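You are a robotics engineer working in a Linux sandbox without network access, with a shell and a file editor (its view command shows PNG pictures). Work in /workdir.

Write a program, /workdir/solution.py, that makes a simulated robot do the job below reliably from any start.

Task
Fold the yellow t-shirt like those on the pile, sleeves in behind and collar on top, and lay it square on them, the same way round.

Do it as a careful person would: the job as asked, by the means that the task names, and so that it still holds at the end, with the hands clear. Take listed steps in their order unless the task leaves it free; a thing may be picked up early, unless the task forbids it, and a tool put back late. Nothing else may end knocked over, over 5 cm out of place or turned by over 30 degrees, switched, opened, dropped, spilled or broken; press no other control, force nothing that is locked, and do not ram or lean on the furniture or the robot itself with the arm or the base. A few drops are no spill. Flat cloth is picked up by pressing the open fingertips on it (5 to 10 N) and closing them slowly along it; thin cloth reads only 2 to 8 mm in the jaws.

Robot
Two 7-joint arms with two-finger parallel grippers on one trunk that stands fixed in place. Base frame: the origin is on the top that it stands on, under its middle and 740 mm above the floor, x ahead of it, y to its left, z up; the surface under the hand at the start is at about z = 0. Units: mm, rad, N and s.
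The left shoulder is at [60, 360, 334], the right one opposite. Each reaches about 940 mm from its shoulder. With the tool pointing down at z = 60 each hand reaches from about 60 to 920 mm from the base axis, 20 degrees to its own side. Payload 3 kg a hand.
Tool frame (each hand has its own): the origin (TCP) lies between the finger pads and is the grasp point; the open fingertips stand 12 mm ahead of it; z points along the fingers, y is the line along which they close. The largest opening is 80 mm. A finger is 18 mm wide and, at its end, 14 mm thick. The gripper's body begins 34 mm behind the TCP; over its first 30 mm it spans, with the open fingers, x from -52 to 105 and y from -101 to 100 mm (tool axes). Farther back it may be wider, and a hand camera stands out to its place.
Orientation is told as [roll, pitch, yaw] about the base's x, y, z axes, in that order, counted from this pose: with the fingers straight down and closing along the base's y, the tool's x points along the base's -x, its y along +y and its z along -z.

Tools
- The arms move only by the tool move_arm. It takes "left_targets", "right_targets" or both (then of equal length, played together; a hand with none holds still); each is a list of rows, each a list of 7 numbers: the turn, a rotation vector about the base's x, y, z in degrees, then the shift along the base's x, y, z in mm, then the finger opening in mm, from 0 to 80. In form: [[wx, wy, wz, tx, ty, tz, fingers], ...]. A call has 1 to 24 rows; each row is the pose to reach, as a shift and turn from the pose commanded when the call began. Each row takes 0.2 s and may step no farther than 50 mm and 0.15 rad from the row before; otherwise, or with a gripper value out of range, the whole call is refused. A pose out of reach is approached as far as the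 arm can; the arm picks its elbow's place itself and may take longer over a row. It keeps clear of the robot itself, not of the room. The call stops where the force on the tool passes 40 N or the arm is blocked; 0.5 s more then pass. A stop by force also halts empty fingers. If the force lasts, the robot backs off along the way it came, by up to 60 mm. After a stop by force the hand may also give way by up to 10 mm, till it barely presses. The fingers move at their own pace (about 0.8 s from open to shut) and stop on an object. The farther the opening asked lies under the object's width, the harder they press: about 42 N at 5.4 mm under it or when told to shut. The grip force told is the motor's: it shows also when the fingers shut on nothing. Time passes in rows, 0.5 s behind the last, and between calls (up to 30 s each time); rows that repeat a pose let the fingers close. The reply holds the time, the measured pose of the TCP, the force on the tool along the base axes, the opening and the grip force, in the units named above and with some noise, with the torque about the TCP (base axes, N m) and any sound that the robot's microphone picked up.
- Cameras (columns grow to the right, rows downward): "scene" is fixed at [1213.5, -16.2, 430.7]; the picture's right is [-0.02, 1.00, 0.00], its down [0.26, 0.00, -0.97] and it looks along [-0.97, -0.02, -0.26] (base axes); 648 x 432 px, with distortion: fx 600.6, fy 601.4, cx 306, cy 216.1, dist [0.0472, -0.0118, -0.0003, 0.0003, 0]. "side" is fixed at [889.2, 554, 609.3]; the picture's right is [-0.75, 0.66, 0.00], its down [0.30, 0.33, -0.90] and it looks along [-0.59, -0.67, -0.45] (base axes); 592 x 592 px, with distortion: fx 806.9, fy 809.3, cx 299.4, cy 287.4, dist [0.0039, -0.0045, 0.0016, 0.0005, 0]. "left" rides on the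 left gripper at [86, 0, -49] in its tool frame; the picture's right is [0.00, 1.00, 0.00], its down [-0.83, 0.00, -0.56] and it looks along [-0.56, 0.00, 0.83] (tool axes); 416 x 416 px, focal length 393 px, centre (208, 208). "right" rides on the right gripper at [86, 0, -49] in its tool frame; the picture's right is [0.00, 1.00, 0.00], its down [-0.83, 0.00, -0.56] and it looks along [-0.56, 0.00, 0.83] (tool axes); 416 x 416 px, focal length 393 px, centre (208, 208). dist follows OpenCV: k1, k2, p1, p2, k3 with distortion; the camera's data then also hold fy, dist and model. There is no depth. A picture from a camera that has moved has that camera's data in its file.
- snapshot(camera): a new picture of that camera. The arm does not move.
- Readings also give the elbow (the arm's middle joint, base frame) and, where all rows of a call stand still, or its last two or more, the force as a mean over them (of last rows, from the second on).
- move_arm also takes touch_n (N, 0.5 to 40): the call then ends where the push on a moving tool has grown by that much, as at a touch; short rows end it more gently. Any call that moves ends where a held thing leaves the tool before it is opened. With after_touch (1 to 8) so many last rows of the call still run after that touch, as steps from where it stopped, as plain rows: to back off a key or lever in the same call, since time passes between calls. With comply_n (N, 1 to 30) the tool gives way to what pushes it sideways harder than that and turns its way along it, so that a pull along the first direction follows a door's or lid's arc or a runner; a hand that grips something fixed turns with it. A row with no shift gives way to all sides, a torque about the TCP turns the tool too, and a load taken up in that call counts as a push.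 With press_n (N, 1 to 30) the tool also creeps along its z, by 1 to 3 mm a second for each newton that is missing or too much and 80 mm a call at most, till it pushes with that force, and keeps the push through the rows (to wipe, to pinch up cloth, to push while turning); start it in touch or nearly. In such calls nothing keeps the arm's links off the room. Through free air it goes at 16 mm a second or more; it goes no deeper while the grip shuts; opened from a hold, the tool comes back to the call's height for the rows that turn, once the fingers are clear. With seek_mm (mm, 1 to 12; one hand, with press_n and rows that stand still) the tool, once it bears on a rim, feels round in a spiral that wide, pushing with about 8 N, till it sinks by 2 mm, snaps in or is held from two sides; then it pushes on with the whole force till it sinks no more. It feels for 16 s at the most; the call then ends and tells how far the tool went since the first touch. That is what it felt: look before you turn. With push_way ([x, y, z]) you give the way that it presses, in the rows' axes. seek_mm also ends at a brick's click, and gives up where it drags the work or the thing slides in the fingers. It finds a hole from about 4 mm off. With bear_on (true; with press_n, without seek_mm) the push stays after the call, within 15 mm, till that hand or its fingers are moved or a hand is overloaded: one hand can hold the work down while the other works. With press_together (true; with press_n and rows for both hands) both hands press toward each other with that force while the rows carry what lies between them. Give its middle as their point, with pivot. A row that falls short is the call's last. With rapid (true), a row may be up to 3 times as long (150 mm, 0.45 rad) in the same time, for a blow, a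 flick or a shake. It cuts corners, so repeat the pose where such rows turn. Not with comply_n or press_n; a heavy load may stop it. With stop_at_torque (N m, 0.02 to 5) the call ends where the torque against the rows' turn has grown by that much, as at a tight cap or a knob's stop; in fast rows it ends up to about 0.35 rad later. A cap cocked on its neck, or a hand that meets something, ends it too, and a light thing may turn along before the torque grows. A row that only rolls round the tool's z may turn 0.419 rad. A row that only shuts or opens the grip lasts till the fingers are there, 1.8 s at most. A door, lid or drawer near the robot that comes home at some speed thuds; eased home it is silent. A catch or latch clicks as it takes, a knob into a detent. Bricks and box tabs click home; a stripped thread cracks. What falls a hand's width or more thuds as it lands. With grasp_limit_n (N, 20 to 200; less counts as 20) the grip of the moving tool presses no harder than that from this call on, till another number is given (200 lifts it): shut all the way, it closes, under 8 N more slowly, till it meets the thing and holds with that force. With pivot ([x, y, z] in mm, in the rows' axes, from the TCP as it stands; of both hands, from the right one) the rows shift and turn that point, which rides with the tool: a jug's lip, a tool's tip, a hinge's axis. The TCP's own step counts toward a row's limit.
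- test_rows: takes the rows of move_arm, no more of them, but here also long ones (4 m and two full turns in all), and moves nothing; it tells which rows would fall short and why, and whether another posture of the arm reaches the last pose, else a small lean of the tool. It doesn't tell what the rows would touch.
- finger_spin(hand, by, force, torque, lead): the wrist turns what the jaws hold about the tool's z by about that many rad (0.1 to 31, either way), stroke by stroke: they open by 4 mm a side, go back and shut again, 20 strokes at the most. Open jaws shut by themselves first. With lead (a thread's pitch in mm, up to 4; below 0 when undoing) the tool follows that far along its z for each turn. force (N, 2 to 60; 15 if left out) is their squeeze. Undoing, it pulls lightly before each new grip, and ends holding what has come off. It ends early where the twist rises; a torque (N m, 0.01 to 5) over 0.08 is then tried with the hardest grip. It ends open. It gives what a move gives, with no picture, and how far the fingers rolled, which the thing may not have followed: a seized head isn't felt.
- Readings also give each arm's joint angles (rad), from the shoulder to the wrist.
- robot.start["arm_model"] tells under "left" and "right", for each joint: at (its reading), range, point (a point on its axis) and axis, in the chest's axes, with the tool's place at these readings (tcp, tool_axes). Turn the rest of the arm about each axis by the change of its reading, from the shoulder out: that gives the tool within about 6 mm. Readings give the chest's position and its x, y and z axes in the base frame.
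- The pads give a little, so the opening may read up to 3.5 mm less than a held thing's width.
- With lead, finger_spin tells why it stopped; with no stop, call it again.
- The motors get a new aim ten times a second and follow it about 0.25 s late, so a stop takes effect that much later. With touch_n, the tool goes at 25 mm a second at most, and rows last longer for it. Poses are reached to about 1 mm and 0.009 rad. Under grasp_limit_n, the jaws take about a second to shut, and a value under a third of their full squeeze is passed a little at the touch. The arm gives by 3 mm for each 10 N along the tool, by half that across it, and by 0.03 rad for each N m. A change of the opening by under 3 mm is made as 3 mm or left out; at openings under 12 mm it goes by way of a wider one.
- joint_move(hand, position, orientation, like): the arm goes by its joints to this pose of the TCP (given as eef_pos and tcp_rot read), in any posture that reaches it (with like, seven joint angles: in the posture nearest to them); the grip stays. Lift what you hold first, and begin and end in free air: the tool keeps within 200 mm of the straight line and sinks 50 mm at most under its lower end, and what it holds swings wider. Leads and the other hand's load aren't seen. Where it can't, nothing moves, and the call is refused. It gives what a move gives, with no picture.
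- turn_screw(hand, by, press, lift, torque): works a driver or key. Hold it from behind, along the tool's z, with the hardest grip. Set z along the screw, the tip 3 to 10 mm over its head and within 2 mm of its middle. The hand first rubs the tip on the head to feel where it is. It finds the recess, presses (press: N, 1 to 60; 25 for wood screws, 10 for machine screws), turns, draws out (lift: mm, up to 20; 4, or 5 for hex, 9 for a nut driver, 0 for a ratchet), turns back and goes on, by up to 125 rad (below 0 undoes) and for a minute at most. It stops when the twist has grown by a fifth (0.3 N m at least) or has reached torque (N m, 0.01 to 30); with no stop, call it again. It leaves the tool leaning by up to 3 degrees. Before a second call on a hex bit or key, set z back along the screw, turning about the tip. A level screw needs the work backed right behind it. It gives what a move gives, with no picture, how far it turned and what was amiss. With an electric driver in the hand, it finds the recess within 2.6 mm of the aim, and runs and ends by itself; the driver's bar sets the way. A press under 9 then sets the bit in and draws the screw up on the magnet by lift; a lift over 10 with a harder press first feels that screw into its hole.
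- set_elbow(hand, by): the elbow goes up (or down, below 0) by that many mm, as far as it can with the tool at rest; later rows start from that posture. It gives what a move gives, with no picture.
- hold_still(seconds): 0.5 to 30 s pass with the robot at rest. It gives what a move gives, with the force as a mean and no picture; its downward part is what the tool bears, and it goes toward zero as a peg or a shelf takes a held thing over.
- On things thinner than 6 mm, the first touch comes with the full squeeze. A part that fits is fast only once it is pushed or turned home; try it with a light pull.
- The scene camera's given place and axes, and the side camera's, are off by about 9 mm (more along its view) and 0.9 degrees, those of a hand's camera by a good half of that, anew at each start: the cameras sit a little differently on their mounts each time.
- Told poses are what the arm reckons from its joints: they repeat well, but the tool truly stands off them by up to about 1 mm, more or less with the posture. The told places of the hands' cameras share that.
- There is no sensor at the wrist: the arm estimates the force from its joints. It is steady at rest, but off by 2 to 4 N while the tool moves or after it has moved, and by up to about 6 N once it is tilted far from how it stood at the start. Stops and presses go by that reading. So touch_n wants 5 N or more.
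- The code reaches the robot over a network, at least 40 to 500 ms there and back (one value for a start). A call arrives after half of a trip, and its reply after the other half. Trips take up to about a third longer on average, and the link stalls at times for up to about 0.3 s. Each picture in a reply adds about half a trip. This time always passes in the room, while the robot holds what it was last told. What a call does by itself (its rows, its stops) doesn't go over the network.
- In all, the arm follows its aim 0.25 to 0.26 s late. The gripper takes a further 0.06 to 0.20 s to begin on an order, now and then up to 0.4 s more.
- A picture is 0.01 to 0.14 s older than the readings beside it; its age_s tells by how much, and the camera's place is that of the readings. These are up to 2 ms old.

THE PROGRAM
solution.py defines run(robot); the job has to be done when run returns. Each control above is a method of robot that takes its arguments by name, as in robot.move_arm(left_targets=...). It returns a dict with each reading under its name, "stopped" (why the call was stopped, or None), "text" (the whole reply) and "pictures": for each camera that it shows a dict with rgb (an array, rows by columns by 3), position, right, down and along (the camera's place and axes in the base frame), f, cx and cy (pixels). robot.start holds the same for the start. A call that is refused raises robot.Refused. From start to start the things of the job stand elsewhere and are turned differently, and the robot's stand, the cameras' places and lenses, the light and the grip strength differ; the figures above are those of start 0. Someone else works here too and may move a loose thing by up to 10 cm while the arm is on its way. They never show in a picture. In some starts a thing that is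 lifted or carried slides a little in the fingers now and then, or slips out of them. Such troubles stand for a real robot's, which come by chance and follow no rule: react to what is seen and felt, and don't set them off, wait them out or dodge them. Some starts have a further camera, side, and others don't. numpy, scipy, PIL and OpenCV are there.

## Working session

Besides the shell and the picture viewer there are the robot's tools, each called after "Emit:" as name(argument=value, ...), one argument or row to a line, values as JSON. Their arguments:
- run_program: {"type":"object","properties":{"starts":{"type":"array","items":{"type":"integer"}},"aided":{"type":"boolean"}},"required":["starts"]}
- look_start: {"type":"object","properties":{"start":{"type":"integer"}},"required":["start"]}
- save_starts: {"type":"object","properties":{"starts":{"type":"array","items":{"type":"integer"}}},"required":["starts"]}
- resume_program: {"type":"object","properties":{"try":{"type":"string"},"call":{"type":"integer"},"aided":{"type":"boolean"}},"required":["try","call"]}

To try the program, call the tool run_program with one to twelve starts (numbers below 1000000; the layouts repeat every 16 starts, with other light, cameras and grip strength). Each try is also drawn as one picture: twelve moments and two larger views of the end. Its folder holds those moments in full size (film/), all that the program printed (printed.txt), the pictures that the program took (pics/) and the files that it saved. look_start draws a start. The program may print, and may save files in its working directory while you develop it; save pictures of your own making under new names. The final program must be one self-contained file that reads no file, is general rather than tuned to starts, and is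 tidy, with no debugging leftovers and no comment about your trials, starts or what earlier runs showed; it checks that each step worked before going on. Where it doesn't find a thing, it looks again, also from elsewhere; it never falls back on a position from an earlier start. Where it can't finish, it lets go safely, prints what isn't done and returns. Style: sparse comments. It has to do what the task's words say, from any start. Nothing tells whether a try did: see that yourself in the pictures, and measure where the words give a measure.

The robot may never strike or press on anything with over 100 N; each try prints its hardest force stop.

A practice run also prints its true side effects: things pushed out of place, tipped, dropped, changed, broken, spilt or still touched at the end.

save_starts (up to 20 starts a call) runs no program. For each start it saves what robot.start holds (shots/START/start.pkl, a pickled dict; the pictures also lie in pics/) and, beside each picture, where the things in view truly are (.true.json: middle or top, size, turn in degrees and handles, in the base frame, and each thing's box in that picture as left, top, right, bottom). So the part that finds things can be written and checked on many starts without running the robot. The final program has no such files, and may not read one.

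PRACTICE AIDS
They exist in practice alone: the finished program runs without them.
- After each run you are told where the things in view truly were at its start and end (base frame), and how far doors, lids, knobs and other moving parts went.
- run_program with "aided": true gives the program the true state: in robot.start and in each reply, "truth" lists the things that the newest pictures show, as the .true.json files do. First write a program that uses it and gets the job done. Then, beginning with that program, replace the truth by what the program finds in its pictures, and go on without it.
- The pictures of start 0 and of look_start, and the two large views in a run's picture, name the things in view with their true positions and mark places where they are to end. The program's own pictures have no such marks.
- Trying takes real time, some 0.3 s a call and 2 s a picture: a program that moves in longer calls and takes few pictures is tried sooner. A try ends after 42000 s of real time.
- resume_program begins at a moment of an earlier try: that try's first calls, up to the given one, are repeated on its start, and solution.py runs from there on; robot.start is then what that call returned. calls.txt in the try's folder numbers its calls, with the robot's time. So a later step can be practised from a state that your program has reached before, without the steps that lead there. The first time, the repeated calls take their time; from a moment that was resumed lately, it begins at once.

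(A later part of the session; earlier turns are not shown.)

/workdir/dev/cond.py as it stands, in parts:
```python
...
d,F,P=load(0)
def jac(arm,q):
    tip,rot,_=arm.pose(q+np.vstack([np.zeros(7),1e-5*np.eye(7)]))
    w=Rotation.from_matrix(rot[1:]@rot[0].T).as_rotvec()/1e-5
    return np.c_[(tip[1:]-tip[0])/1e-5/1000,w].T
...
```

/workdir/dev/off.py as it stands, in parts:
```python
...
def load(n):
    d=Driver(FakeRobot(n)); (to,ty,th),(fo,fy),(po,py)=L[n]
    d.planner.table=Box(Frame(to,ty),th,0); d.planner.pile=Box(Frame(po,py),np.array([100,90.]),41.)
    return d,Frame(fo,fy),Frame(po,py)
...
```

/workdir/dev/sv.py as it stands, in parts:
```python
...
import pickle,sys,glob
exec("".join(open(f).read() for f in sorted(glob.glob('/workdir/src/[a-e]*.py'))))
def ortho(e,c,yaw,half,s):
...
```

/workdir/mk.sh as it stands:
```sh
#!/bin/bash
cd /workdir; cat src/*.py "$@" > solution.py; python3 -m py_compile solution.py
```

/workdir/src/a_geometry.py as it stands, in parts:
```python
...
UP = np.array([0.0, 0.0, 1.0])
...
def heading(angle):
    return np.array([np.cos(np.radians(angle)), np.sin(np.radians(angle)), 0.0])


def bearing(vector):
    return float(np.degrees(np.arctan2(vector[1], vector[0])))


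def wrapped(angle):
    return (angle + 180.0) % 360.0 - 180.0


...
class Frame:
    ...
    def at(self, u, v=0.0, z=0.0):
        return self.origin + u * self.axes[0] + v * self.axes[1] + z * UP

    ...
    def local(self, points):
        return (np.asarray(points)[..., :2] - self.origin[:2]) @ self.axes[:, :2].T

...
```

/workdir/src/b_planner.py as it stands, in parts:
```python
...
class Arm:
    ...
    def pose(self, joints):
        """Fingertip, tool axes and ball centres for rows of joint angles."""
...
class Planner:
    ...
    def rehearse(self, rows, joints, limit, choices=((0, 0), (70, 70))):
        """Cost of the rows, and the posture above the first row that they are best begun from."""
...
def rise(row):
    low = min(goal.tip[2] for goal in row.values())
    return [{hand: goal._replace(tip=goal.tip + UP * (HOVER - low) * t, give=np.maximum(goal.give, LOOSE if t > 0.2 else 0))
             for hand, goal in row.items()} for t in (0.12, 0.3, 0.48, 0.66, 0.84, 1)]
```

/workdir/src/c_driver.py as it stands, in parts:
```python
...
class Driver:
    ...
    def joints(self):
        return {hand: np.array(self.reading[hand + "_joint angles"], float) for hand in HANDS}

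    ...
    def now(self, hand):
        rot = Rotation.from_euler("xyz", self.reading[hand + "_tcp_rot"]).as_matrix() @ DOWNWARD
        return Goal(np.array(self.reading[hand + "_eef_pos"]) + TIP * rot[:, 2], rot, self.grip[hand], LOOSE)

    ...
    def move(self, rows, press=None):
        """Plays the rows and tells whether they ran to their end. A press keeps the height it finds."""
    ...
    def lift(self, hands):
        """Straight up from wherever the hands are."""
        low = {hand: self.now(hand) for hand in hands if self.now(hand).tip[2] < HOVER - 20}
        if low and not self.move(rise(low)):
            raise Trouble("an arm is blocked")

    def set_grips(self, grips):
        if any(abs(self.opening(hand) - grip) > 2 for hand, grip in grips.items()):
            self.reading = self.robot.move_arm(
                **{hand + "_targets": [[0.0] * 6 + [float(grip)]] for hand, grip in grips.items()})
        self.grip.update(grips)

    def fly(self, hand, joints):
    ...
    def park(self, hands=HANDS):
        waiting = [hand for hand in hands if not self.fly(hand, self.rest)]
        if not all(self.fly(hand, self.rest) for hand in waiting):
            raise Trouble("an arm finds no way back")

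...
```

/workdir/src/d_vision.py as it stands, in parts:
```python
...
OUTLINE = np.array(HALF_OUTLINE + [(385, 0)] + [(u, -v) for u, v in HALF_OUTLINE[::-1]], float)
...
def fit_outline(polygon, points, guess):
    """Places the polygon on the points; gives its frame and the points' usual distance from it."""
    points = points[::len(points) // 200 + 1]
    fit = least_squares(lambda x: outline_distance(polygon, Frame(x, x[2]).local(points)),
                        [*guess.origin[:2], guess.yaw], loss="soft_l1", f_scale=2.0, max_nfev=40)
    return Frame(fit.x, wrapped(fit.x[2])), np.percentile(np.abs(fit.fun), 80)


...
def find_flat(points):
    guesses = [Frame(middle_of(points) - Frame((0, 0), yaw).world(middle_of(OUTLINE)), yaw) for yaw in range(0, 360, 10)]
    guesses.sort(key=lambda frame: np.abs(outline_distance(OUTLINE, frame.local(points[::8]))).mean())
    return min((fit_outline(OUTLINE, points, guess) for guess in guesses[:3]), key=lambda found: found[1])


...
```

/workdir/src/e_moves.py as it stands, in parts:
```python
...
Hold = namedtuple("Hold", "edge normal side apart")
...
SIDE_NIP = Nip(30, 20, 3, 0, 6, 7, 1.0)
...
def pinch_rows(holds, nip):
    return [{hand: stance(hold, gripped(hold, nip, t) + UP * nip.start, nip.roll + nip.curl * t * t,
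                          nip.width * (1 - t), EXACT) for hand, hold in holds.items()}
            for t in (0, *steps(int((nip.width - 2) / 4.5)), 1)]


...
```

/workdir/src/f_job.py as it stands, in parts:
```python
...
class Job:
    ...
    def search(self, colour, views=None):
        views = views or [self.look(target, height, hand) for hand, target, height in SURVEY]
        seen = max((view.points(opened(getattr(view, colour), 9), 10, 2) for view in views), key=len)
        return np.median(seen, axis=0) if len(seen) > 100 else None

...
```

```bash
cd /workdir && OMP_NUM_THREADS=1 python3 - <<'E'
import sys; sys.argv=['x','014']
src=open('dev/cond.py').read().split('rows.sort')[0]
exec(src)
sv=np.array([r[0] for r in rows]); st=np.array([r[3] for r in rows]); side=np.array([r[-1] for r in rows])
for a,b in zip([0,.05,.06,.07,.08,.09,.1,.12,.14,.17],[.05,.06,.07,.08,.09,.1,.12,.14,.17,1]):
    m=(sv>=a)&(sv<b); print(a,b,m.sum(),st[m].sum(),side[m].mean().round(1) if m.any() else '')
for q in ([0,.4,0,2.7,0,.2,0],[0,.45,0,2.55,0,.3,0],[0,.5,0,2.4,0,.35,0],[0,.3,.5,2.8,-.5,.3,0],[0,.5,.7,2.7,-1.2,.35,0],[0,.8,0,1.8,0,.6,0],[0,1.1,0,1.0,0,1,0]):
    J=jac(d.planner.arms['left'],np.array(q,float)); print(q,np.linalg.svd(J*np.array([1,1,1,.3,.3,.3])[:,None])[1][-1].round(3),d.planner.arms['left'].pose(np.array([q],float))[0].round())
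E
grep -h "hardest" runs/0{0,1}*/log.txt runs/0{0,1}*/printed.txt 2>/dev/null | grep -i "stop" | grep -v "^#.*stops so far" | head; grep -l "passed its limit" runs/*/log.txt runs/*/printed.txt | head -30; grep -A4 -E "^#(3[5-9]) " runs/014_start11/log.txt | cut -c1-250;  grep -A2 -E "^#(11[0-4]) " runs/014_start0/log.txt | cut -c1-250
```

```text
0 0.05 63 1 1.8
0.05 0.06 59 3 2.0
0.06 0.07 38 1 2.4
0.07 0.08 48 1 2.1
0.08 0.09 28 1 1.8
0.09 0.1 37 0 2.4
0.1 0.12 73 0 2.5
0.12 0.14 170 0 2.2
0.14 0.17 0 0 
0.17 1 0 0 
[0, 0.4, 0, 2.7, 0, 0.2, 0] 0.086 [[410. 360. -17.]]
[0, 0.45, 0, 2.55, 0, 0.3, 0] 0.101 [[460. 360. -16.]]
[0, 0.5, 0, 2.4, 0, 0.35, 0] 0.11 [[520. 360.  -9.]]
[0, 0.3, 0.5, 2.8, -0.5, 0.3, 0] 0.061 [[308. 168.  12.]]
[0, 0.5, 0.7, 2.7, -1.2, 0.35, 0] 0.063 [[241.  81.  -2.]]
[0, 0.8, 0, 1.8, 0, 0.6, 0] 0.126 [[688. 360. -15.]]
[0, 1.1, 0, 1.0, 0, 1, 0] 0.06 [[849. 360.  66.]]
play 16 rows 53s {'press_n': 8} err {'l': 11, 'r': 13} t=132.9 the right forearm leant on something, up to 37 N hardest press of base, trunk or arm so far: 34 N stops so far: 1 stopped in row 16 (right hand): the arm was blocked (forearm on the other arm); the commanded pose is now the measured one
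play 12 rows 15s {} err {'l': 262, 'r': 264} t=134.0 the left forearm leant on something, up to 6 N hardest press of base, trunk or arm so far: 34 N stops so far: 2 stopped in row 1 (left hand): the arm was blocked (forearm on the other arm); the commanded pose is now the measured one
play 13 rows 16s {'press_n': 8} err {'l': 14, 'r': 14} t=84.5 stops so far: 1, the hardest at 50 N stopped in row 7 (right hand): the force on the tool passed its limit at 50 N (the readings are from after the stop); the commanded pose is now the measured one
play 20 rows 55s {} err {'l': 1, 'r': 1} t=89.5 stops so far: 1, the hardest at 50 N
play 11 rows 29s {} err {'l': 1, 'r': 1} t=92.5 stops so far: 1, the hardest at 50 N
fly 2s ik 0.0 [-0.1 -0.6  0.   2.6  0.   1.1 -0.1] t=94.9 stops so far: 1, the hardest at 50 N
fly 2s ik 0.0 [-0.1 -0.6  0.   2.6  0.   1.1 -0.1] t=97.7 stops so far: 1, the hardest at 50 N
play 1 rows 1s {} err {'l': 0, 'r': 1} t=99.0 stops so far: 1, the hardest at 50 N
fly 2s ik 0.0 [0.4 0.6 0.1 1.2 0.2 1.8 0.5] t=102.0 stops so far: 1, the hardest at 50 N
fly 2s ik 0.0 [-0.1 -0.6  0.   2.6  0.   1.1 -0.1] t=105.1 stops so far: 1, the hardest at 50 N
runs/009_start134/log.txt
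runs/014_start0/log.txt
runs/014_start1/log.txt
runs/014_start11/log.txt
runs/014_start12/log.txt
runs/014_start2/log.txt
runs/014_start8/log.txt
#36 move_arm 6  fold_sides/bring/slide/bear_down t=90.0 (4s) 
       l [393.9, 101.8, 18.2] [  0.   0. -78.] F [-0.6, -0.3, 0.2] op 79.9 q [ 0.6  0.4  0.   2.6 -0.   0.1 -0.7]
       r [426.1, -146.2, 17.5] [ 0.  0. 76.] F [-0.9, -1.9, -2.0] op 79.9 q [ 0.5  0.4 -0.   2.6 -0.   0.2 -0.8]
#37 move_arm 3 7 fold_sides/bring/slide/bear_down t=91.9 (29s) STOP stopped in row 3 (right hand): the force on the tool passed its limit at 53 N (the readings are from after the stop); the commanded pose is now the measured one stops so far: 1, the 
       l [394.2, 101.4, 14.6] [ -1.   0. -78.] F [0.0, 0.9, 1.7] op 79.9 q [ 0.6  0.4  0.   2.6 -0.   0.1 -0.7]
       r [426.9, -145.6, 16.5] [ 1. -0. 76.] F [-0.2, 0.1, 1.6] op 79.9 q [ 0.5  0.4  0.   2.6 -0.   0.1 -0.8]
#38 move_arm 6  fold_sides/bring/slide/lift t=94.1 (12s)  stops so far: 1, the hardest at 53 N
       l [393.6, 101.3, 251.3] [  0.  -1. -78.] F [1.5, -0.6, 0.1] op 79.9 q [ 0.6 -0.3  0.1  2.6  0.   0.8 -0.7]
       r [426.6, -145.7, 252.1] [-1. -0. 76.] F [-0.2, -1.4, -2.6] op 79.9 q [ 0.5 -0.3  0.1  2.6  0.   0.8 -0.8]
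FOUND 3 yellow fold_sides/bring call 44
MATCH 19 off [-66.  -41.8] -0.0 stray 3.8
#110 move_arm 6  fold_sides/perform/bear_down t=239.2 (4s) 
       l [646.2, -121.2, 16.8] [  -3.   -0. -158.] F [-0.9, 0.0, -0.6] op 29.7 q [ 0.7  1.1  0.   1.1 -0.   1.  -2.1]
       r [435.3, -278.8, 18.2] [ 2.  2. 53.] F [1.2, -0.1, 0.4] op 29.9 q [ 0.2  0.3 -0.   2.7  0.   0.2 -0.7]
#111 move_arm 3 7 fold_sides/perform/bear_down t=240.4 (9s) 
       l [646.2, -120.2, 14.1] [  -3.    0. -158.] F [-2.22, 2.91, 5.54] op 29.4 q [ 0.7  1.1  0.   1.1 -0.   1.  -2.1]
       r [435.6, -277.9, 14.3] [ 2.  2. 54.] F [0.28, -1.14, 3.81] op 29.9 q [ 0.2  0.4 -0.   2.7  0.   0.1 -0.7]
#112 move_arm 3 7 fold_sides/perform/bear_down t=241.6 (10s) 
       l [646.1, -120.5, 14.2] [  -3.    0. -158.] F [-3.5, 4.7, 6.5] op 29.2 q [ 0.7  1.2  0.   1.1 -0.   1.  -2. ]
       r [435.6, -277.7, 15.5] [ 1.  4. 54.] F [0.9, -1.0, 1.6] op 29.9 q [ 0.3  0.4 -0.1  2.7 -0.   0.2 -0.7]
#113 move_arm 7 7 fold_sides/perform t=242.6 (8s) STOP stopped in row 2 (right hand): the force on the tool passed its limit at 54 N (the readings are from after the stop); the commanded pose is now the measured one stops so far: 1, the hardest at 54
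       l [646.0, -119.8, 14.6] [  -3.    0. -158.] F [-1.6, 1.1, 0.3] op 20.2 q [ 0.7  1.1  0.   1.1 -0.   1.  -2. ]
       r [435.6, -277.2, 15.0] [ 1.  4. 54.] F [1.1, -1.8, 2.4] op 24.2 q [ 0.3  0.4 -0.1  2.7 -0.   0.2 -0.7]
#114 move_arm 5  fold_sides/perform t=244.3 (9s)  stops so far: 1, the hardest at 54 N
       l [646.3, -121.5, 17.5] [  -3.    0. -158.] F [-1.7, 1.4, -0.6] op 29.9 q [ 0.7  1.1  0.   1.1 -0.   1.  -2. ]
       r [435.6, -278.2, 17.7] [ 1.  2. 53.] F [-0.5, -0.6, 0.2] op 29.7 q [ 0.3  0.4 -0.   2.7  0.   0.1 -0.7]
```

```bash
cd /workdir && cat > dev/e_press.py <<'E'


import os, re, time, pickle
STARTNO = int((re.search(r"start(\d+)", os.getcwd()) or [0, 0])[1])
def run(robot):
    d = Driver(robot); P = d.planner; arm = P.arms["left"]; rng = np.random.default_rng(STARTNO); out = []
    d.park(); t0 = time.time()
    while time.time() - t0 < 420:
        r = rng.uniform(280, 470); sw = rng.choice([0, 0, 70, 140, 210]); mode = rng.choice(["press", "plain"])
        edge = arm.shoulder * (1, 1, 0) + heading(rng.uniform(5, 20)) * r
        hold = Hold(edge, rng.uniform(0, 360), rng.choice([1, -1]), 0)
        rows = pinch_rows({"left": hold}, SIDE_NIP)
        cost, above = P.rehearse([rows[0], rows[-1]], d.rest, 10, ((sw, sw),))
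        if above is None or not d.fly("left", above): continue
        d.set_grips({"left": 30})
        trace = []
        def note(ok):
            n = d.now("left")
            trace.append((ok, n.tip.copy(), Rotation.from_matrix(n.rot @ rows[0]["left"].rot.T).as_rotvec(degrees=True), d.joints()["left"], d.reading.get("left_mean force", d.reading["left_wrist_force"]), d.reading["stopped"]))
            return ok
        low = [{"left": row["left"]._replace(tip=row["left"].tip * (1, 1, 0) + UP * -1.0)} for row in rows]
        ok = note(d.move([*rise(rows[0])[-2::-1], rows[0]]))
        if mode == "press":
            ok = ok and note(d.move([rows[0]] * 3, 7)) and note(d.move([rows[0]] * 3, 7)) and note(d.move(rows[1:], 7))
        else:
            ok = ok and note(d.move([low[0]] * 3)) and note(d.move([low[0]] * 3)) and note(d.move(low[1:]))
        out.append(dict(r=r, sw=sw, mode=mode, ok=ok, trace=trace, goal=rows[0]["left"].tip))
        pickle.dump(out, open("out.pkl", "wb"))
        d.set_grips({"left": 30}); d.lift(["left"])
    print(len(out), "trials", sum(not o["ok"] for o in out), "stops")
E
./mk.sh dev/e_press.py
```

```text
(no output)
```

Emit:
run_program(
  starts=[6,22,38,54,70,86,102,118],
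  aided=true,
)

```text
start 6: the program ran to its end; ended at 743 s after 323 calls; force stops 12, the hardest at 87 N; side effects: none; picture: runs/015_start6/film.png
truly, at the start (base frame, mm): yellow t-shirt middle [431.0, 19.0, 2.0], its own corners (two of the hem, then the upper outer ends) [[265.0, -174.0, 2.0], [197.0, 119.0, 3.0], [477.0, 266.0, 3.0], [581.0, -182.0, 3.0]], the middle of its top edge [606.0, 60.0, 2.0], 100% lying open; folded t-shirt middle [391.0, -389.0, 30.0], turned -77.0 degrees; folded t-shirt middle [395.0, -379.0, 10.0], turned -79.0 degrees
truly, at the end (base frame, mm): yellow t-shirt middle [431.0, 19.0, 2.0], its own corners (two of the hem, then the upper outer ends) [[265.0, -174.0, 2.0], [197.0, 119.0, 3.0], [477.0, 266.0, 3.0], [581.0, -182.0, 3.0]], the middle of its top edge [606.0, 60.0, 2.0], 100% lying open; folded t-shirt middle [391.0, -389.0, 30.0], turned -77.0 degrees; folded t-shirt middle [395.0, -379.0, 10.0], turned -79.0 degrees
48 trials 13 stops

start 22: the program crashed; ended at 653 s after 308 calls; force stops 13, the hardest at 51 N; side effects: none; picture: runs/015_start22/film.png
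truly, at the start (base frame, mm): yellow t-shirt middle [431.0, 19.0, 2.0], its own corners (two of the hem, then the upper outer ends) [[265.0, -174.0, 2.0], [197.0, 119.0, 3.0], [477.0, 266.0, 3.0], [581.0, -182.0, 3.0]], the middle of its top edge [606.0, 60.0, 2.0], 100% lying open; folded t-shirt middle [391.0, -388.0, 30.0], turned -77.0 degrees; folded t-shirt middle [395.0, -379.0, 10.0], turned -79.0 degrees
truly, at the end (base frame, mm): yellow t-shirt middle [431.0, 19.0, 2.0], its own corners (two of the hem, then the upper outer ends) [[265.0, -174.0, 2.0], [197.0, 119.0, 3.0], [477.0, 266.0, 3.0], [581.0, -182.0, 3.0]], the middle of its top edge [606.0, 60.0, 2.0], 100% lying open; folded t-shirt middle [391.0, -388.0, 30.0], turned -77.0 degrees; folded t-shirt middle [395.0, -379.0, 10.0], turned -79.0 degrees
Traceback (most recent call last):
  File "solution.py", line 969, in run
    d.set_grips({"left": 30}); d.lift(["left"])
                               ~~~~~~^^^^^^^^^^
  File "solution.py", line 338, in lift
    raise Trouble("an arm is blocked")
<run_path>.Trouble: an arm is blocked

start 38: the program crashed; ended at 375 s after 162 calls; force stops 7, the hardest at 93 N; side effects: none; picture: runs/015_start38/film.png
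truly, at the start (base frame, mm): yellow t-shirt middle [431.0, 19.0, 2.0], its own corners (two of the hem, then the upper outer ends) [[265.0, -174.0, 2.0], [197.0, 119.0, 3.0], [477.0, 266.0, 3.0], [581.0, -182.0, 3.0]], the middle of its top edge [606.0, 60.0, 2.0], 100% lying open; folded t-shirt middle [391.0, -389.0, 30.0], turned -77.0 degrees; folded t-shirt middle [395.0, -379.0, 10.0], turned -79.0 degrees
truly, at the end (base frame, mm): yellow t-shirt middle [431.0, 19.0, 2.0], its own corners (two of the hem, then the upper outer ends) [[265.0, -174.0, 2.0], [197.0, 119.0, 3.0], [477.0, 266.0, 3.0], [581.0, -182.0, 3.0]], the middle of its top edge [606.0, 60.0, 2.0], 100% lying open; folded t-shirt middle [391.0, -389.0, 30.0], turned -77.0 degrees; folded t-shirt middle [395.0, -379.0, 10.0], turned -79.0 degrees
Traceback (most recent call last):
  File "solution.py", line 969, in run
    d.set_grips({"left": 30}); d.lift(["left"])
                               ~~~~~~^^^^^^^^^^
  File "solution.py", line 338, in lift
    raise Trouble("an arm is blocked")
<run_path>.Trouble: an arm is blocked

start 54: the program ran to its end; ended at 716 s after 335 calls; force stops 17, the hardest at 77 N; side effects: none; picture: runs/015_start54/film.png
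truly, at the start (base frame, mm): yellow t-shirt middle [431.0, 19.0, 2.0], its own corners (two of the hem, then the upper outer ends) [[265.0, -174.0, 2.0], [197.0, 119.0, 3.0], [477.0, 266.0, 3.0], [581.0, -182.0, 3.0]], the middle of its top edge [606.0, 60.0, 2.0], 100% lying open; folded t-shirt middle [391.0, -388.0, 30.0], turned -77.0 degrees; folded t-shirt middle [395.0, -379.0, 10.0], turned -79.0 degrees
truly, at the end (base frame, mm): yellow t-shirt middle [431.0, 19.0, 2.0], its own corners (two of the hem, then the upper outer ends) [[265.0, -174.0, 2.0], [197.0, 119.0, 3.0], [477.0, 266.0, 3.0], [581.0, -182.0, 3.0]], the middle of its top edge [606.0, 60.0, 2.0], 100% lying open; folded t-shirt middle [391.0, -388.0, 30.0], turned -77.0 degrees; folded t-shirt middle [395.0, -379.0, 10.0], turned -79.0 degrees
49 trials 17 stops

start 70: the program ran to its end; ended at 746 s after 323 calls; force stops 14, the hardest at 65 N; side effects: none; picture: runs/015_start70/film.png
truly, at the start (base frame, mm): yellow t-shirt middle [431.0, 19.0, 2.0], its own corners (two of the hem, then the upper outer ends) [[265.0, -174.0, 2.0], [197.0, 119.0, 3.0], [477.0, 266.0, 3.0], [581.0, -182.0, 3.0]], the middle of its top edge [606.0, 60.0, 2.0], 100% lying open; folded t-shirt middle [391.0, -389.0, 30.0], turned -77.0 degrees; folded t-shirt middle [395.0, -379.0, 10.0], turned -79.0 degrees
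truly, at the end (base frame, mm): yellow t-shirt middle [431.0, 19.0, 2.0], its own corners (two of the hem, then the upper outer ends) [[265.0, -174.0, 2.0], [197.0, 119.0, 3.0], [477.0, 266.0, 3.0], [581.0, -182.0, 3.0]], the middle of its top edge [606.0, 60.0, 2.0], 100% lying open; folded t-shirt middle [391.0, -389.0, 30.0], turned -77.0 degrees; folded t-shirt middle [395.0, -379.0, 10.0], turned -79.0 degrees
47 trials 14 stops

start 86: the program ran to its end; ended at 702 s after 337 calls; force stops 16, the hardest at 60 N; side effects: none; picture: runs/015_start86/film.png
truly, at the start (base frame, mm): yellow t-shirt middle [431.0, 19.0, 2.0], its own corners (two of the hem, then the upper outer ends) [[265.0, -174.0, 2.0], [197.0, 119.0, 3.0], [477.0, 266.0, 3.0], [581.0, -182.0, 3.0]], the middle of its top edge [606.0, 60.0, 2.0], 100% lying open; folded t-shirt middle [391.0, -389.0, 30.0], turned -77.0 degrees; folded t-shirt middle [395.0, -379.0, 10.0], turned -79.0 degrees
truly, at the end (base frame, mm): yellow t-shirt middle [431.0, 19.0, 2.0], its own corners (two of the hem, then the upper outer ends) [[265.0, -174.0, 2.0], [197.0, 119.0, 3.0], [477.0, 266.0, 3.0], [581.0, -182.0, 3.0]], the middle of its top edge [606.0, 60.0, 2.0], 100% lying open; folded t-shirt middle [391.0, -389.0, 30.0], turned -77.0 degrees; folded t-shirt middle [395.0, -379.0, 10.0], turned -79.0 degrees
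50 trials 17 stops

start 102: the program ran to its end; ended at 723 s after 329 calls; force stops 20, the hardest at 102 N; side effects: none; picture: runs/015_start102/film.png
truly, at the start (base frame, mm): yellow t-shirt middle [431.0, 19.0, 2.0], its own corners (two of the hem, then the upper outer ends) [[265.0, -174.0, 2.0], [197.0, 119.0, 3.0], [477.0, 266.0, 3.0], [581.0, -182.0, 3.0]], the middle of its top edge [606.0, 60.0, 2.0], 100% lying open; folded t-shirt middle [391.0, -389.0, 30.0], turned -77.0 degrees; folded t-shirt middle [395.0, -379.0, 10.0], turned -79.0 degrees
truly, at the end (base frame, mm): yellow t-shirt middle [431.0, 19.0, 2.0], its own corners (two of the hem, then the upper outer ends) [[265.0, -174.0, 2.0], [197.0, 119.0, 3.0], [477.0, 266.0, 3.0], [581.0, -182.0, 3.0]], the middle of its top edge [606.0, 60.0, 2.0], 100% lying open; folded t-shirt middle [391.0, -389.0, 30.0], turned -77.0 degrees; folded t-shirt middle [395.0, -379.0, 10.0], turned -79.0 degrees
49 trials 20 stops

start 118: the program ran to its end; ended at 723 s after 360 calls; force stops 24, the hardest at 81 N; side effects: none; picture: runs/015_start118/film.png
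truly, at the start (base frame, mm): yellow t-shirt middle [431.0, 19.0, 2.0], its own corners (two of the hem, then the upper outer ends) [[265.0, -174.0, 2.0], [197.0, 119.0, 3.0], [477.0, 266.0, 3.0], [581.0, -182.0, 3.0]], the middle of its top edge [606.0, 60.0, 2.0], 100% lying open; folded t-shirt middle [391.0, -389.0, 30.0], turned -77.0 degrees; folded t-shirt middle [395.0, -379.0, 10.0], turned -79.0 degrees
truly, at the end (base frame, mm): yellow t-shirt middle [431.0, 19.0, 2.0], its own corners (two of the hem, then the upper outer ends) [[265.0, -174.0, 2.0], [197.0, 119.0, 3.0], [477.0, 266.0, 3.0], [581.0, -182.0, 3.0]], the middle of its top edge [606.0, 60.0, 2.0], 100% lying open; folded t-shirt middle [391.0, -389.0, 30.0], turned -77.0 degrees; folded t-shirt middle [395.0, -379.0, 10.0], turned -79.0 degrees
54 trials 24 stops
```

```bash
cd /workdir && cat > dev/a15.py <<'E'
import sys; sys.argv=['x','none']
exec(open('/workdir/dev/cond.py').read().split('rows=[]')[0])
O=[o for f in glob.glob('/workdir/runs/015_start*/out.pkl') for o in pickle.load(open(f,'rb'))]
arm=d.planner.arms['left']
for o in O:
    o['q']=o['trace'][0][3]; o['sv']=np.linalg.svd(jac(arm,o['q'])*np.array([1,1,1,.3,.3,.3])[:,None])[1][-1]
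    o['n']=len(o['trace']); o['wob']=max(np.abs(t[2][:2]).max() for t in o['trace'])
for mode in('press','plain'):
    print(mode)
    for sw in(0,70,140,210):
        print(sw,[f"{a}:{sum(not o['ok'] for o in O if o['mode']==mode and o['sw']==sw and a<=o['r']<a+30)}/{sum(1 for o in O if o['mode']==mode and o['sw']==sw and a<=o['r']<a+30)}" for a in range(280,470,30)])
    print('q6',[f"{a:.1f}:{sum(not o['ok'] for o in O if o['mode']==mode and a<=o['q'][5]<a+.1)}/{sum(1 for o in O if o['mode']==mode and a<=o['q'][5]<a+.1)}" for a in np.arange(-.4,.8,.1)])
    print('sv',[f"{a:.2f}:{sum(not o['ok'] for o in O if o['mode']==mode and a<=o['sv']<a+.01)}/{sum(1 for o in O if o['mode']==mode and a<=o['sv']<a+.01)}" for a in np.arange(.02,.13,.01)])
import random; random.seed(1)
for o in random.sample([o for o in O if not o['ok']],10)+random.sample([o for o in O if o['ok']],4):
    print(o['mode'],round(o['r']),o['sw'],round(o['sv'],3))
    for t in o['trace']: print('    ',np.round(t[1]-o['goal']*(1,1,0),1),np.round(t[2],1),np.round(t[3],2),t[4],(t[5] or '')[:90])
E
OMP_NUM_THREADS=1 python3 dev/a15.py
```

```text
press
0 ['280:4/12', '310:1/8', '340:3/17', '370:1/13', '400:0/10', '430:1/15', '460:0/8']
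70 ['280:3/11', '310:1/8', '340:0/6', '370:0/3', '400:0/2', '430:0/9', '460:0/3']
140 ['280:0/8', '310:0/5', '340:1/8', '370:2/5', '400:0/5', '430:0/6', '460:0/1']
210 ['280:1/8', '310:1/6', '340:0/5', '370:1/3', '400:0/2', '430:0/2', '460:0/3']
q6 ['-0.4:0/3', '-0.3:0/7', '-0.2:7/16', '-0.1:4/25', '-0.0:1/31', '0.1:2/37', '0.2:3/25', '0.3:2/18', '0.4:0/6', '0.5:1/6', '0.6:0/9', '0.7:0/3', '0.8:0/1']
sv ['0.02:0/2', '0.03:0/9', '0.04:5/25', '0.05:10/43', '0.06:2/31', '0.07:1/27', '0.08:0/24', '0.09:1/17', '0.10:0/3', '0.11:0/3', '0.12:0/3']
plain
0 ['280:9/12', '310:8/11', '340:2/6', '370:10/12', '400:6/10', '430:8/12', '460:2/7']
70 ['280:5/8', '310:4/5', '340:3/5', '370:3/7', '400:2/5', '430:2/6', '460:0/1']
140 ['280:2/3', '310:4/7', '340:5/5', '370:4/7', '400:2/6', '430:2/3', '460:1/1']
210 ['280:8/9', '310:1/1', '340:3/6', '370:1/6', '400:3/5', '430:0/4', '460:4/5']
q6 ['-0.4:5/7', '-0.3:4/5', '-0.2:14/14', '-0.1:14/21', '-0.0:19/25', '0.1:18/30', '0.2:6/16', '0.3:7/15', '0.4:5/12', '0.5:4/5', '0.6:4/11', '0.7:3/9', '0.8:0/2']
sv ['0.02:5/5', '0.03:5/6', '0.04:15/25', '0.05:28/35', '0.06:15/23', '0.07:15/26', '0.08:8/18', '0.09:4/13', '0.10:3/10', '0.11:4/8', '0.12:0/3']
plain 359 0 0.058
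     [-0.3 -0.8  5.8] [-0.2  0.2  0.5] [-0.2   0.34 -0.    2.8   0.   -0.05 -1.52] [0.8, 0.8, 1.3] 
     [0.5 0.3 1.5] [-0.2  0.4 -0. ] [-0.21  0.36 -0.    2.79 -0.   -0.05 -1.53] [0.2, -0.5, 9.1] 
     [0.4 0.3 1.7] [ 0.2  0.  -0. ] [-0.18  0.36 -0.02  2.8  -0.   -0.06 -1.52] [-0.6, 1.9, 14.5] 
     [5.1 1.1 1.3] [-0.1  0.7  0.1] [-0.2   0.36 -0.01  2.78 -0.01 -0.04 -1.52] [1.4, 2.6, 10.3] stopped in row 4 (left hand): the force on the tool passed its limit at 87 N (the readings
plain 442 0 0.075
     [0.1 0.2 6.1] [-0.2 -0.4  0.2] [-0.18  0.43 -0.02  2.56 -0.08  0.1  -1.03] [-0.9, -1.2, 0.9] 
     [0.1 0.  1.7] [-0.1  0.2  0.2] [-0.18  0.44 -0.03  2.55 -0.08  0.11 -1.02] [0.1, -0.5, 0.9] stopped in row 2 (left hand): the force on the tool passed its limit at 40 N (the readings
plain 305 0 0.05
     [-0.3 -0.1  5.8] [-0.2 -0.1  0.3] [-0.45  0.28  0.16  2.94 -0.11 -0.05 -3.48] [-0.1, -1.4, -1.4] 
     [0.5 1.2 1.5] [ 0.7 -0.2 -0.3] [-0.37  0.3   0.1   2.93 -0.1  -0.08 -3.48] [1.3, -0.3, 7.3] 
     [0.8 0.9 1.6] [0.5 0.  0.4] [-0.38  0.3   0.11  2.93 -0.1  -0.07 -3.48] [-1.4, 2.4, 12.9] 
     [-0.9 -4.4  1.1] [0.6 0.1 0. ] [-0.37  0.3   0.04  2.92 -0.36 -0.07 -3.27] [1.2, -2.1, -2.2] stopped in row 6 (left hand): the force on the tool passed its limit at 47 N (the readings
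plain 442 140 0.084
     [ 0.1 -0.4  5.6] [-0.1 -0.1 -0. ] [-1.02  0.62  0.73  2.44 -1.23  0.46  0.21] [0.7, -0.2, 0.8] 
     [-0.8 -0.7  1.9] [-0.2  0.  -0.1] [-1.01  0.64  0.72  2.43 -1.24  0.46  0.22] [1.7, 0.2, 1.1] stopped in row 2 (left hand): the force on the tool passed its limit at 40 N (the readings
press 449 0 0.078
     [-0.1  0.2  5.3] [-0.1  0.2  0.3] [-0.29  0.44  0.    2.53 -0.03  0.12  1.66] [-0.9, -0.8, -0.1] 
     [0.5 0.2 1.4] [-0.2  0.1 -0.1] [-0.3   0.46  0.01  2.53 -0.03  0.11  1.64] [-3.1, -1.3, 7.7] 
     [0.4 0.2 1.4] [ 0.1 -0.1 -0.2] [-0.28  0.46  0.    2.53 -0.04  0.1   1.65] [-0.6, 0.2, 6.9] 
     [10.5  3.4  0.7] [0.2 0.1 0.1] [-0.28  0.47 -0.    2.49 -0.03  0.13  1.65] [0.5, -0.8, -0.4] stopped in row 7 (left hand): the force on the tool passed its limit at 40 N (the readings
press 309 210 0.008
     [-0.1  0.1 62.1] [-0.1  0.2  0.1] [-1.75  0.05  1.31  2.96 -0.54  0.2  -2.52] [-2.1, -1.0, 0.5] 
     [-0.1  0.3 60.2] [-0.1  0.2  0.1] [-1.56  0.05  1.12  2.96 -0.55  0.19 -2.52] [-1.9, -0.5, -1.2] stopped in row 3 (left hand): the arm was blocked (arm near the robot's body); the command
plain 296 210 0.013
     [0.4 0.7 5.5] [-0.4  0.3  0.1] [-0.35  0.4   0.45  2.68  1.84 -0.17 -0.35] [2.6, 0.9, 0.9] 
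     [-0.7 -0.9  1.7] [-0.2  0.5 -0. ] [-0.25  0.4   0.36  2.68  1.85 -0.14 -0.34] [7.9, -0.6, 17.5] 
     [-0.8 -0.8  1.6] [ 0.1  0.5 -0. ] [-0.23  0.4   0.34  2.68  1.86 -0.13 -0.34] [8.3, -1.5, 35.3] 
     [-2.3 -1.1  1.4] [ 0.2  1.  -0.3] [-0.28  0.41  0.39  2.68  1.84 -0.16 -0.33] [9.4, 1.1, 11.7] stopped in row 2 (left hand): the force on the tool passed its limit at 47 N (the readings
press 308 0 0.049
     [-0.1 -0.1  5.9] [0.1 0.  0.1] [-0.14  0.3   0.01  2.94  0.3  -0.14  2.05] [-0.7, 2.0, -0.5] 
     [0.2 0.  1.5] [-0.1  0.5 -0.1] [-0.16  0.32  0.04  2.92  0.35 -0.14  2.  ] [-2.8, 2.1, 10.2] 
     [-0.3  0.   1.7] [ 0.3  0.3 -0.1] [-0.14  0.32  0.04  2.92  0.37 -0.15  2.  ] [-3.0, 0.4, 10.4] 
     [5.7 8.  1.3] [-0.1  0.  -0.1] [-0.18  0.33  0.04  2.91  0.36 -0.14  1.97] [-1.5, 0.5, 13.0] stopped in row 6 (left hand): the force on the tool passed its limit at 60 N (the readings
plain 406 70 0.054
     [-0.9 -0.3  5.5] [ 0.1  0.1 -0. ] [-0.83  0.43  0.31  2.58 -0.96  0.21 -2.93] [-0.5, 1.7, 2.6] 
     [-0.7 -0.2  1.7] [0.  0.1 0.1] [-0.82  0.44  0.3   2.57 -0.98  0.2  -2.92] [-0.5, 0.4, 0.9] stopped in row 2 (left hand): the force on the tool passed its limit at 40 N (the readings
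plain 282 0 0.049
     [ 0.2 -0.4  5. ] [-1.   1.1 -0.3] [-0.44  0.31  0.41  2.98  0.49 -0.17 -2.55] [-1.2, 0.4, 1.6] 
     [0.3 0.3 2.1] [0.2 0.3 0.2] [-0.4   0.33  0.39  2.98  0.51 -0.22 -2.54] [0.0, -0.2, 1.5] stopped in row 3 (left hand): the force on the tool passed its limit at 57 N (the readings
press 295 70 0.047
     [-0.8  0.1  5.6] [ 0.   0.6 -0. ] [-0.04  0.3  -0.35  2.96 -0.45 -0.13 -3.25] [-0.8, 0.5, 1.2] 
     [ 0.9 -0.1  1.8] [ 0.2 -0.  -0. ] [-0.02  0.33 -0.37  2.95 -0.44 -0.16 -3.25] [-0.9, 1.4, 4.2] 
     [0.2 0.3 1.6] [-0.6 -0.2  0.1] [-0.08  0.33 -0.33  2.95 -0.46 -0.16 -3.25] [0.4, 0.0, 6.7] 
     [ 1.9 12.1  1. ] [ 0.3  0.1 -0.1] [-0.07  0.34 -0.36  2.93 -0.47 -0.16 -3.27] [-1.2, 1.4, 5.8] 
press 426 0 0.083
     [0.2 0.1 5.7] [-0.3 -0.  -0. ] [-0.26  0.4  -0.04  2.58 -0.05  0.21 -2.17] [0.0, -0.8, -0.3] 
     [ 0.2 -0.3  0.9] [ 0.  -0.6 -0.1] [-0.26  0.41 -0.04  2.58 -0.06  0.18 -2.17] [-1.1, -2.6, 7.1] 
     [ 0.  -0.4  1.1] [-0.2 -0.1  0.2] [-0.26  0.41 -0.04  2.57 -0.06  0.2  -2.16] [-1.5, -2.9, 8.2] 
     [-9.2  3.6  0.7] [0.2 0.  0.1] [-0.26  0.41 -0.06  2.6  -0.07  0.18 -2.16] [5.3, -4.6, 5.1] 
plain 432 140 0.089
     [-0.3  0.2  6.2] [-0.2  0.   0. ] [-1.13  0.6   0.74  2.47 -1.01  0.46 -0.64] [1.9, 0.9, 1.1] 
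     [ 0.1 -0.1  2. ] [ 0.1 -0.3  0.2] [-1.11  0.61  0.71  2.47 -1.03  0.45 -0.61] [-2.6, 0.0, 10.4] 
     [0.4 0.1 1.8] [ 0.4 -0.7  0.2] [-1.1   0.6   0.7   2.47 -1.04  0.44 -0.6 ] [-5.2, -1.2, 18.7] 
     [-3.9 -1.   1.2] [ 0.1 -0.5 -0.1] [-1.12  0.61  0.72  2.48 -1.06  0.45 -0.6 ] [15.6, 10.5, 19.4] 
press 435 70 0.06
     [-0.6 -0.3  5.5] [-0.2 -0.1 -0. ] [-0.44  0.44  0.19  2.54 -0.67  0.16 -0.52] [1.0, -1.7, -0.2] 
     [0.3 0.4 1.7] [-0.3  0.3 -0. ] [-0.43  0.46  0.18  2.53 -0.67  0.16 -0.52] [-3.4, 0.6, 9.3] 
     [0.3 0.4 1.9] [-0.  0. -0.] [-0.42  0.45  0.17  2.53 -0.68  0.15 -0.51] [-1.1, -1.3, 8.1] 
     [9.4 7.6 0.9] [ 0.5 -0.4 -0. ] [-0.42  0.47  0.16  2.5  -0.68  0.16 -0.52] [-1.7, -1.3, 4.6] 
```

```bash
cd /workdir && cat >> dev/a15.py <<'E'
print('-----')
for o in sorted([o for o in O if not o['ok'] and o['mode']=='press'],key=lambda o:o['r']):
    print(round(o['r']),o['sw'],round(o['sv'],3),o['n'],np.round(o['q'],2),o['trace'][-1][5][:100])
print(sorted(int(re.search(r'at (\d+) N',o['trace'][-1][5])[1]) for o in O if not o['ok'] and o['mode']=='plain' and 'limit' in o['trace'][-1][5])[-10:])
E
OMP_NUM_THREADS=1 python3 dev/a15.py | sed -n '/-----/,$p'; grep -B6 "passed its limit" runs/009_start134/log.txt | cut -c1-200 | head -20
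```

```text
-----
281 70 0.06 4 [ 0.4   0.29 -0.55  2.92 -0.06  0.15 -3.22] stopped in row 4 (left hand): the force on the tool passed its limit at 40 N (the readings are from 
282 0 0.049 3 [-0.58  0.31  0.41  2.98  0.51 -0.19 -2.4 ] stopped in row 1 (left hand): the force on the tool passed its limit at 57 N (the readings are from 
284 70 0.048 4 [-0.4   0.28  0.35  2.98  0.4  -0.11 -3.16] stopped in row 7 (left hand): the force on the tool passed its limit at 41 N (the readings are from 
288 0 0.054 4 [-0.54  0.3   0.32  2.98  0.3  -0.15 -2.78] stopped in row 6 (left hand): the force on the tool passed its limit at 54 N (the readings are from 
294 70 0.05 4 [-0.51  0.3   0.35  2.96  0.4  -0.14 -2.96] stopped in row 5 (left hand): the force on the tool passed its limit at 41 N (the readings are from 
305 0 0.055 4 [-0.1   0.3  -0.2   2.95 -0.17 -0.13 -0.5 ] stopped in row 7 (left hand): the force on the tool passed its limit at 42 N (the readings are from 
308 0 0.049 4 [-0.14  0.3   0.01  2.94  0.3  -0.14  2.05] stopped in row 6 (left hand): the force on the tool passed its limit at 60 N (the readings are from 
309 210 0.008 2 [-1.75  0.05  1.31  2.96 -0.54  0.2  -2.52] stopped in row 3 (left hand): the arm was blocked (arm near the robot's body); the commanded pose is
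324 210 0.045 4 [-1.18  0.45  0.63  2.74 -1.4   0.21 -2.  ] stopped in row 3 (left hand): the force on the tool passed its limit at 49 N (the readings are from 
333 0 0.056 4 [-0.29  0.32 -0.04  2.88  0.02 -0.1  -1.23] stopped in row 7 (left hand): the force on the tool passed its limit at 60 N (the readings are from 
336 70 0.056 4 [-0.15  0.32  0.05  2.87  0.07 -0.1   1.11] stopped in row 4 (left hand): the force on the tool passed its limit at 56 N (the readings are from 
348 0 0.057 4 [-0.11  0.34 -0.01  2.83  0.05 -0.08 -1.41] stopped in row 7 (left hand): the force on the tool passed its limit at 52 N (the readings are from 
356 140 0.052 4 [-1.16  0.5   0.66  2.66 -1.37  0.25 -1.36] stopped in row 7 (left hand): the force on the tool passed its limit at 44 N (the readings are from 
358 0 0.058 4 [-0.14  0.34 -0.1   2.8  -0.1  -0.05 -1.02] stopped in row 7 (left hand): the force on the tool passed its limit at 44 N (the readings are from 
360 0 0.058 4 [-0.08  0.34 -0.05  2.8  -0.03 -0.04 -1.35] stopped in row 4 (left hand): the force on the tool passed its limit at 40 N (the readings are from 
372 0 0.046 4 [-0.02  0.37 -0.11  2.73  0.56  0.01  1.74] stopped in row 7 (left hand): the force on the tool passed its limit at 40 N (the readings are from 
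379 140 0.069 4 [-1.23  0.6   0.81  2.6  -1.33  0.38 -1.77] stopped in row 3 (left hand): the force on the tool passed its limit at 48 N (the readings are from 
390 210 0.092 4 [-1.48  0.78  0.98  2.56 -1.44  0.57  1.25] stopped in row 7 (left hand): the force on the tool passed its limit at 55 N (the readings are from 
393 140 0.068 4 [-1.36  0.6   0.77  2.57 -1.33  0.37 -1.24] stopped in row 3 (left hand): the force on the tool passed its limit at 40 N (the readings are from 
449 0 0.078 4 [-0.29  0.44  0.    2.53 -0.03  0.12  1.66] stopped in row 7 (left hand): the force on the tool passed its limit at 40 N (the readings are from 
[68, 70, 74, 77, 77, 81, 86, 87, 93, 102]
play 1 rows 1s {} err {'l': 0, 'r': 0} t=81.2
     l [241.7, 39.5, 161.4] [  3.  -4. -80.] F [-0.4, 0.48, 1.83] op 38.2 0.1 q [ 1.  -0.2  0.1  2.9 -0.   0.4 -0.3]
     r [266.6, -103.6, 162.0] [ -3.  -4. 100.] F [1.51, -0.47, 0.09] op 37.8 0.1 q [ 0.9 -0.4 -0.   3.   0.   0.4 -0.9]
play 4 rows 3s {} err {'l': 1, 'r': 0} t=82.5
     l [242.6, 40.9, 22.4] [  3.  -4. -80.] F [-0.8, -1.2, 0.4] op 38.2 0.1 q [ 1.1  0.3 -0.2  2.8 -0.4 -0.1 -0. ]
     r [266.8, -103.3, 22.2] [ -3.  -4. 100.] F [0.3, 0.9, -0.7] op 37.8 0.2 q [ 0.7  0.3  0.3  2.9  0.4 -0.2 -1.2]
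play 13 rows 16s {'press_n': 8} err {'l': 14, 'r': 14} t=84.5 stops so far: 1, the hardest at 50 N stopped in row 7 (right hand): the force on the tool passed its limit at 50 N (the readings are from 
```

```bash
cd /workdir && cat >> dev/a15.py <<'E'
print('=====')
for mode in ('press','plain'):
  R=[]
  for o in O:
    if o['mode']==mode and o['n']==4:
        m=o['trace'][-1][1]-o['trace'][-2][1]
        R.append((wrapped(bearing(m)-bearing(o['goal']-arm.shoulder)),not o['ok'],o['r'],np.hypot(*o['trace'][-1][4][:2]),o['trace'][-1][4][2]))
  R=np.array(R,float)
  for a in range(-180,180,30):
    m=(R[:,0]>=a)&(R[:,0]<a+30); print(mode,a,int(R[m,1].sum()),m.sum(),R[m&(R[:,1]==0),3:].mean(0).round(1))
E
OMP_NUM_THREADS=1 python3 dev/a15.py 2>/dev/null| sed -n '/=====/,$p'
```

```text
=====
press -180 0 14 [5.6 6.1]
press -150 0 18 [5.8 6.5]
press -120 0 13 [4.6 6. ]
press -90 5 29 [4.6 6.4]
press -60 3 11 [4.3 6.8]
press -30 1 13 [3.9 5.8]
press 0 5 18 [3.9 5.6]
press 30 4 16 [5. 6.]
press 60 0 16 [5.7 6.4]
press 90 0 17 [6.2 6.1]
press 120 0 11 [6.6 5.8]
press 150 0 14 [5.7 6.3]
plain -180 4 15 [14.4 14.6]
plain -150 8 17 [14.  14.5]
plain -120 5 18 [16.6 17.2]
plain -90 7 9 [20.4 20.2]
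plain -60 2 2 [nan nan]
plain -30 5 5 [nan nan]
plain 0 7 9 [23.  22.6]
plain 30 7 10 [19.1 18.5]
plain 60 7 10 [20.4 20.5]
plain 90 3 10 [18.7 18.9]
plain 120 4 20 [16.3 17.4]
plain 150 8 13 [16.3 16.1]
```

```bash
cd /workdir && cat > dev/edge.py <<'E'
import pickle,sys,glob
exec("".join(open(f).read() for f in sorted(glob.glob('/workdir/src/[a-e]*.py'))))
np.set_printoptions(linewidth=200,suppress=True)
US=(15,60,120,180,240,290,330,360)
def edges(L,s): return [round(float((s*L[np.abs(L[:,0]-u)<5,1]).max())) if (np.abs(L[:,0]-u)<5).any() else 0 for u in US]
for f in sorted(glob.glob(f'/workdir/runs/{sys.argv[1]}_start*/seen.pkl')):
    S=[e for e in pickle.load(open(f,'rb')) if e['colour']=='yellow' and 'fold_' in e['where']]; F=None; stage=0
    for e in S:
        P=e['points']; A=cv2.contourArea(P.astype(np.float32))
        if A>118000: F=find_flat(P)[0]; continue
        if A>80000 and stage==0:
            stage=1; L=F.local(P); s=1 if L[:,1].max()<-L[:,1].min() else -1
            G=fit_outline(OUTLINE,P[s*L[:,1]<40],F)[0]; L=G.local(P)
            print(f.split('/')[-2].ljust(12),'one',s,np.round(F.local(G.at(200))-(200,0)),round(G.yaw-F.yaw,1),edges(L,s)); F=G
        elif 55000<A<80000 and stage<2:
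            stage=2; L=F.local(P); a,b=np.array(edges(L,1)),np.array(edges(L,-1))
            print(' '*12,'two',a,b,'w',a+b,'u',L[:,0].min().round(),L[:,0].max().round())
E
OMP_NUM_THREADS=1 python3 dev/edge.py 014; grep -n "def side\|def fold\|crease\|^def " dev/ops.py | head -40
```

```text
014_start0   one 1 [-2.  6.] 0.4 [70, 72, 73, 74, 74, 72, 70, 66]
014_start1   one 1 [-0.  3.] 0.1 [85, 89, 89, 86, 83, 83, 81, 79]
             two [86 88 87 84 81 79 76 73] [89 92 90 89 88 86 85 84] w [175 180 177 173 169 165 161 157] u -4.0 396.0
014_start10  one 1 [-3.  5.] -0.4 [82, 83, 83, 82, 81, 78, 76, 74]
             two [83 83 79 76 74 72 70 67] [89 90 91 91 89 89 88 85] w [172 173 170 167 163 161 158 152] u -4.0 393.0
014_start11  one 1 [-5.  7.] -0.2 [80, 81, 81, 80, 80, 80, 78, 77]
014_start12  one 1 [-1.  4.] -0.4 [80, 83, 84, 83, 81, 78, 75, 73]
014_start13  one 1 [-2.  6.] 0.2 [81, 83, 82, 81, 81, 80, 79, 75]
             two [77 79 78 76 75 75 72 67] [93 95 95 93 91 90 87 84] w [170 174 173 169 166 165 159 151] u -4.0 395.0
014_start15  one 1 [-3.  7.] 0.2 [83, 82, 80, 76, 72, 68, 65, 63]
             two [75 75 73 70 65 62 58 56] [91 93 94 91 90 90 89 88] w [166 168 167 161 155 152 147 144] u -7.0 392.0
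014_start2   one 1 [-2.  5.] -0.4 [76, 78, 79, 79, 77, 74, 72, 70]
014_start3   one 1 [-4.  9.] 0.2 [82, 81, 79, 75, 71, 69, 68, 65]
014_start5   one 1 [-3.  7.] 0.2 [75, 76, 77, 78, 77, 75, 73, 72]
014_start6   one 1 [-2.  7.] -0.2 [70, 73, 75, 75, 76, 75, 73, 71]
             two [70 71 71 71 71 70 67 66] [97 98 99 98 94 93 92 90] w [167 169 170 169 165 163 159 156] u -6.0 394.0
4:def posture(b, h, p, R, q7=None):
12:def fly(b, h, p, R, q7=None):
18:def park(b, h): fly(b, h, PARK[h], ori(0))
19:def cam_pose(target, dist, yaw, tilt=0.0):
23:def look(b, h, target, name, dist=540, yaw=0, tilt=0, also=()):
27:def setup(robot):
34:def pinch(b, G, z0=8, press=7):
53:def side_fold(b, F, sgn, var):
85:def half_fold(b, F, var):
116:def turn_strip(b, F, goal, goal_yaw, ends, press=6, z0=9):
135:def smooth(pts, n):
140:def carry2(b, F, P, var):
196:def turn_pack(b, h, c0, yaw0, c1, yaw1, hand_yaw, q7, press=6, z0=16, w=80):
212:def end_pinch(b, F, edge, var, z0):
220:def pair(sg, v, c, yaw, fwd, apart=(4, 4), grip=0):
223:def run_rows(b, rows, what):
226:def fold_over(b, F, edge, land, var):
237:def carry3(b, F, edge, L, P, var, flip):
```

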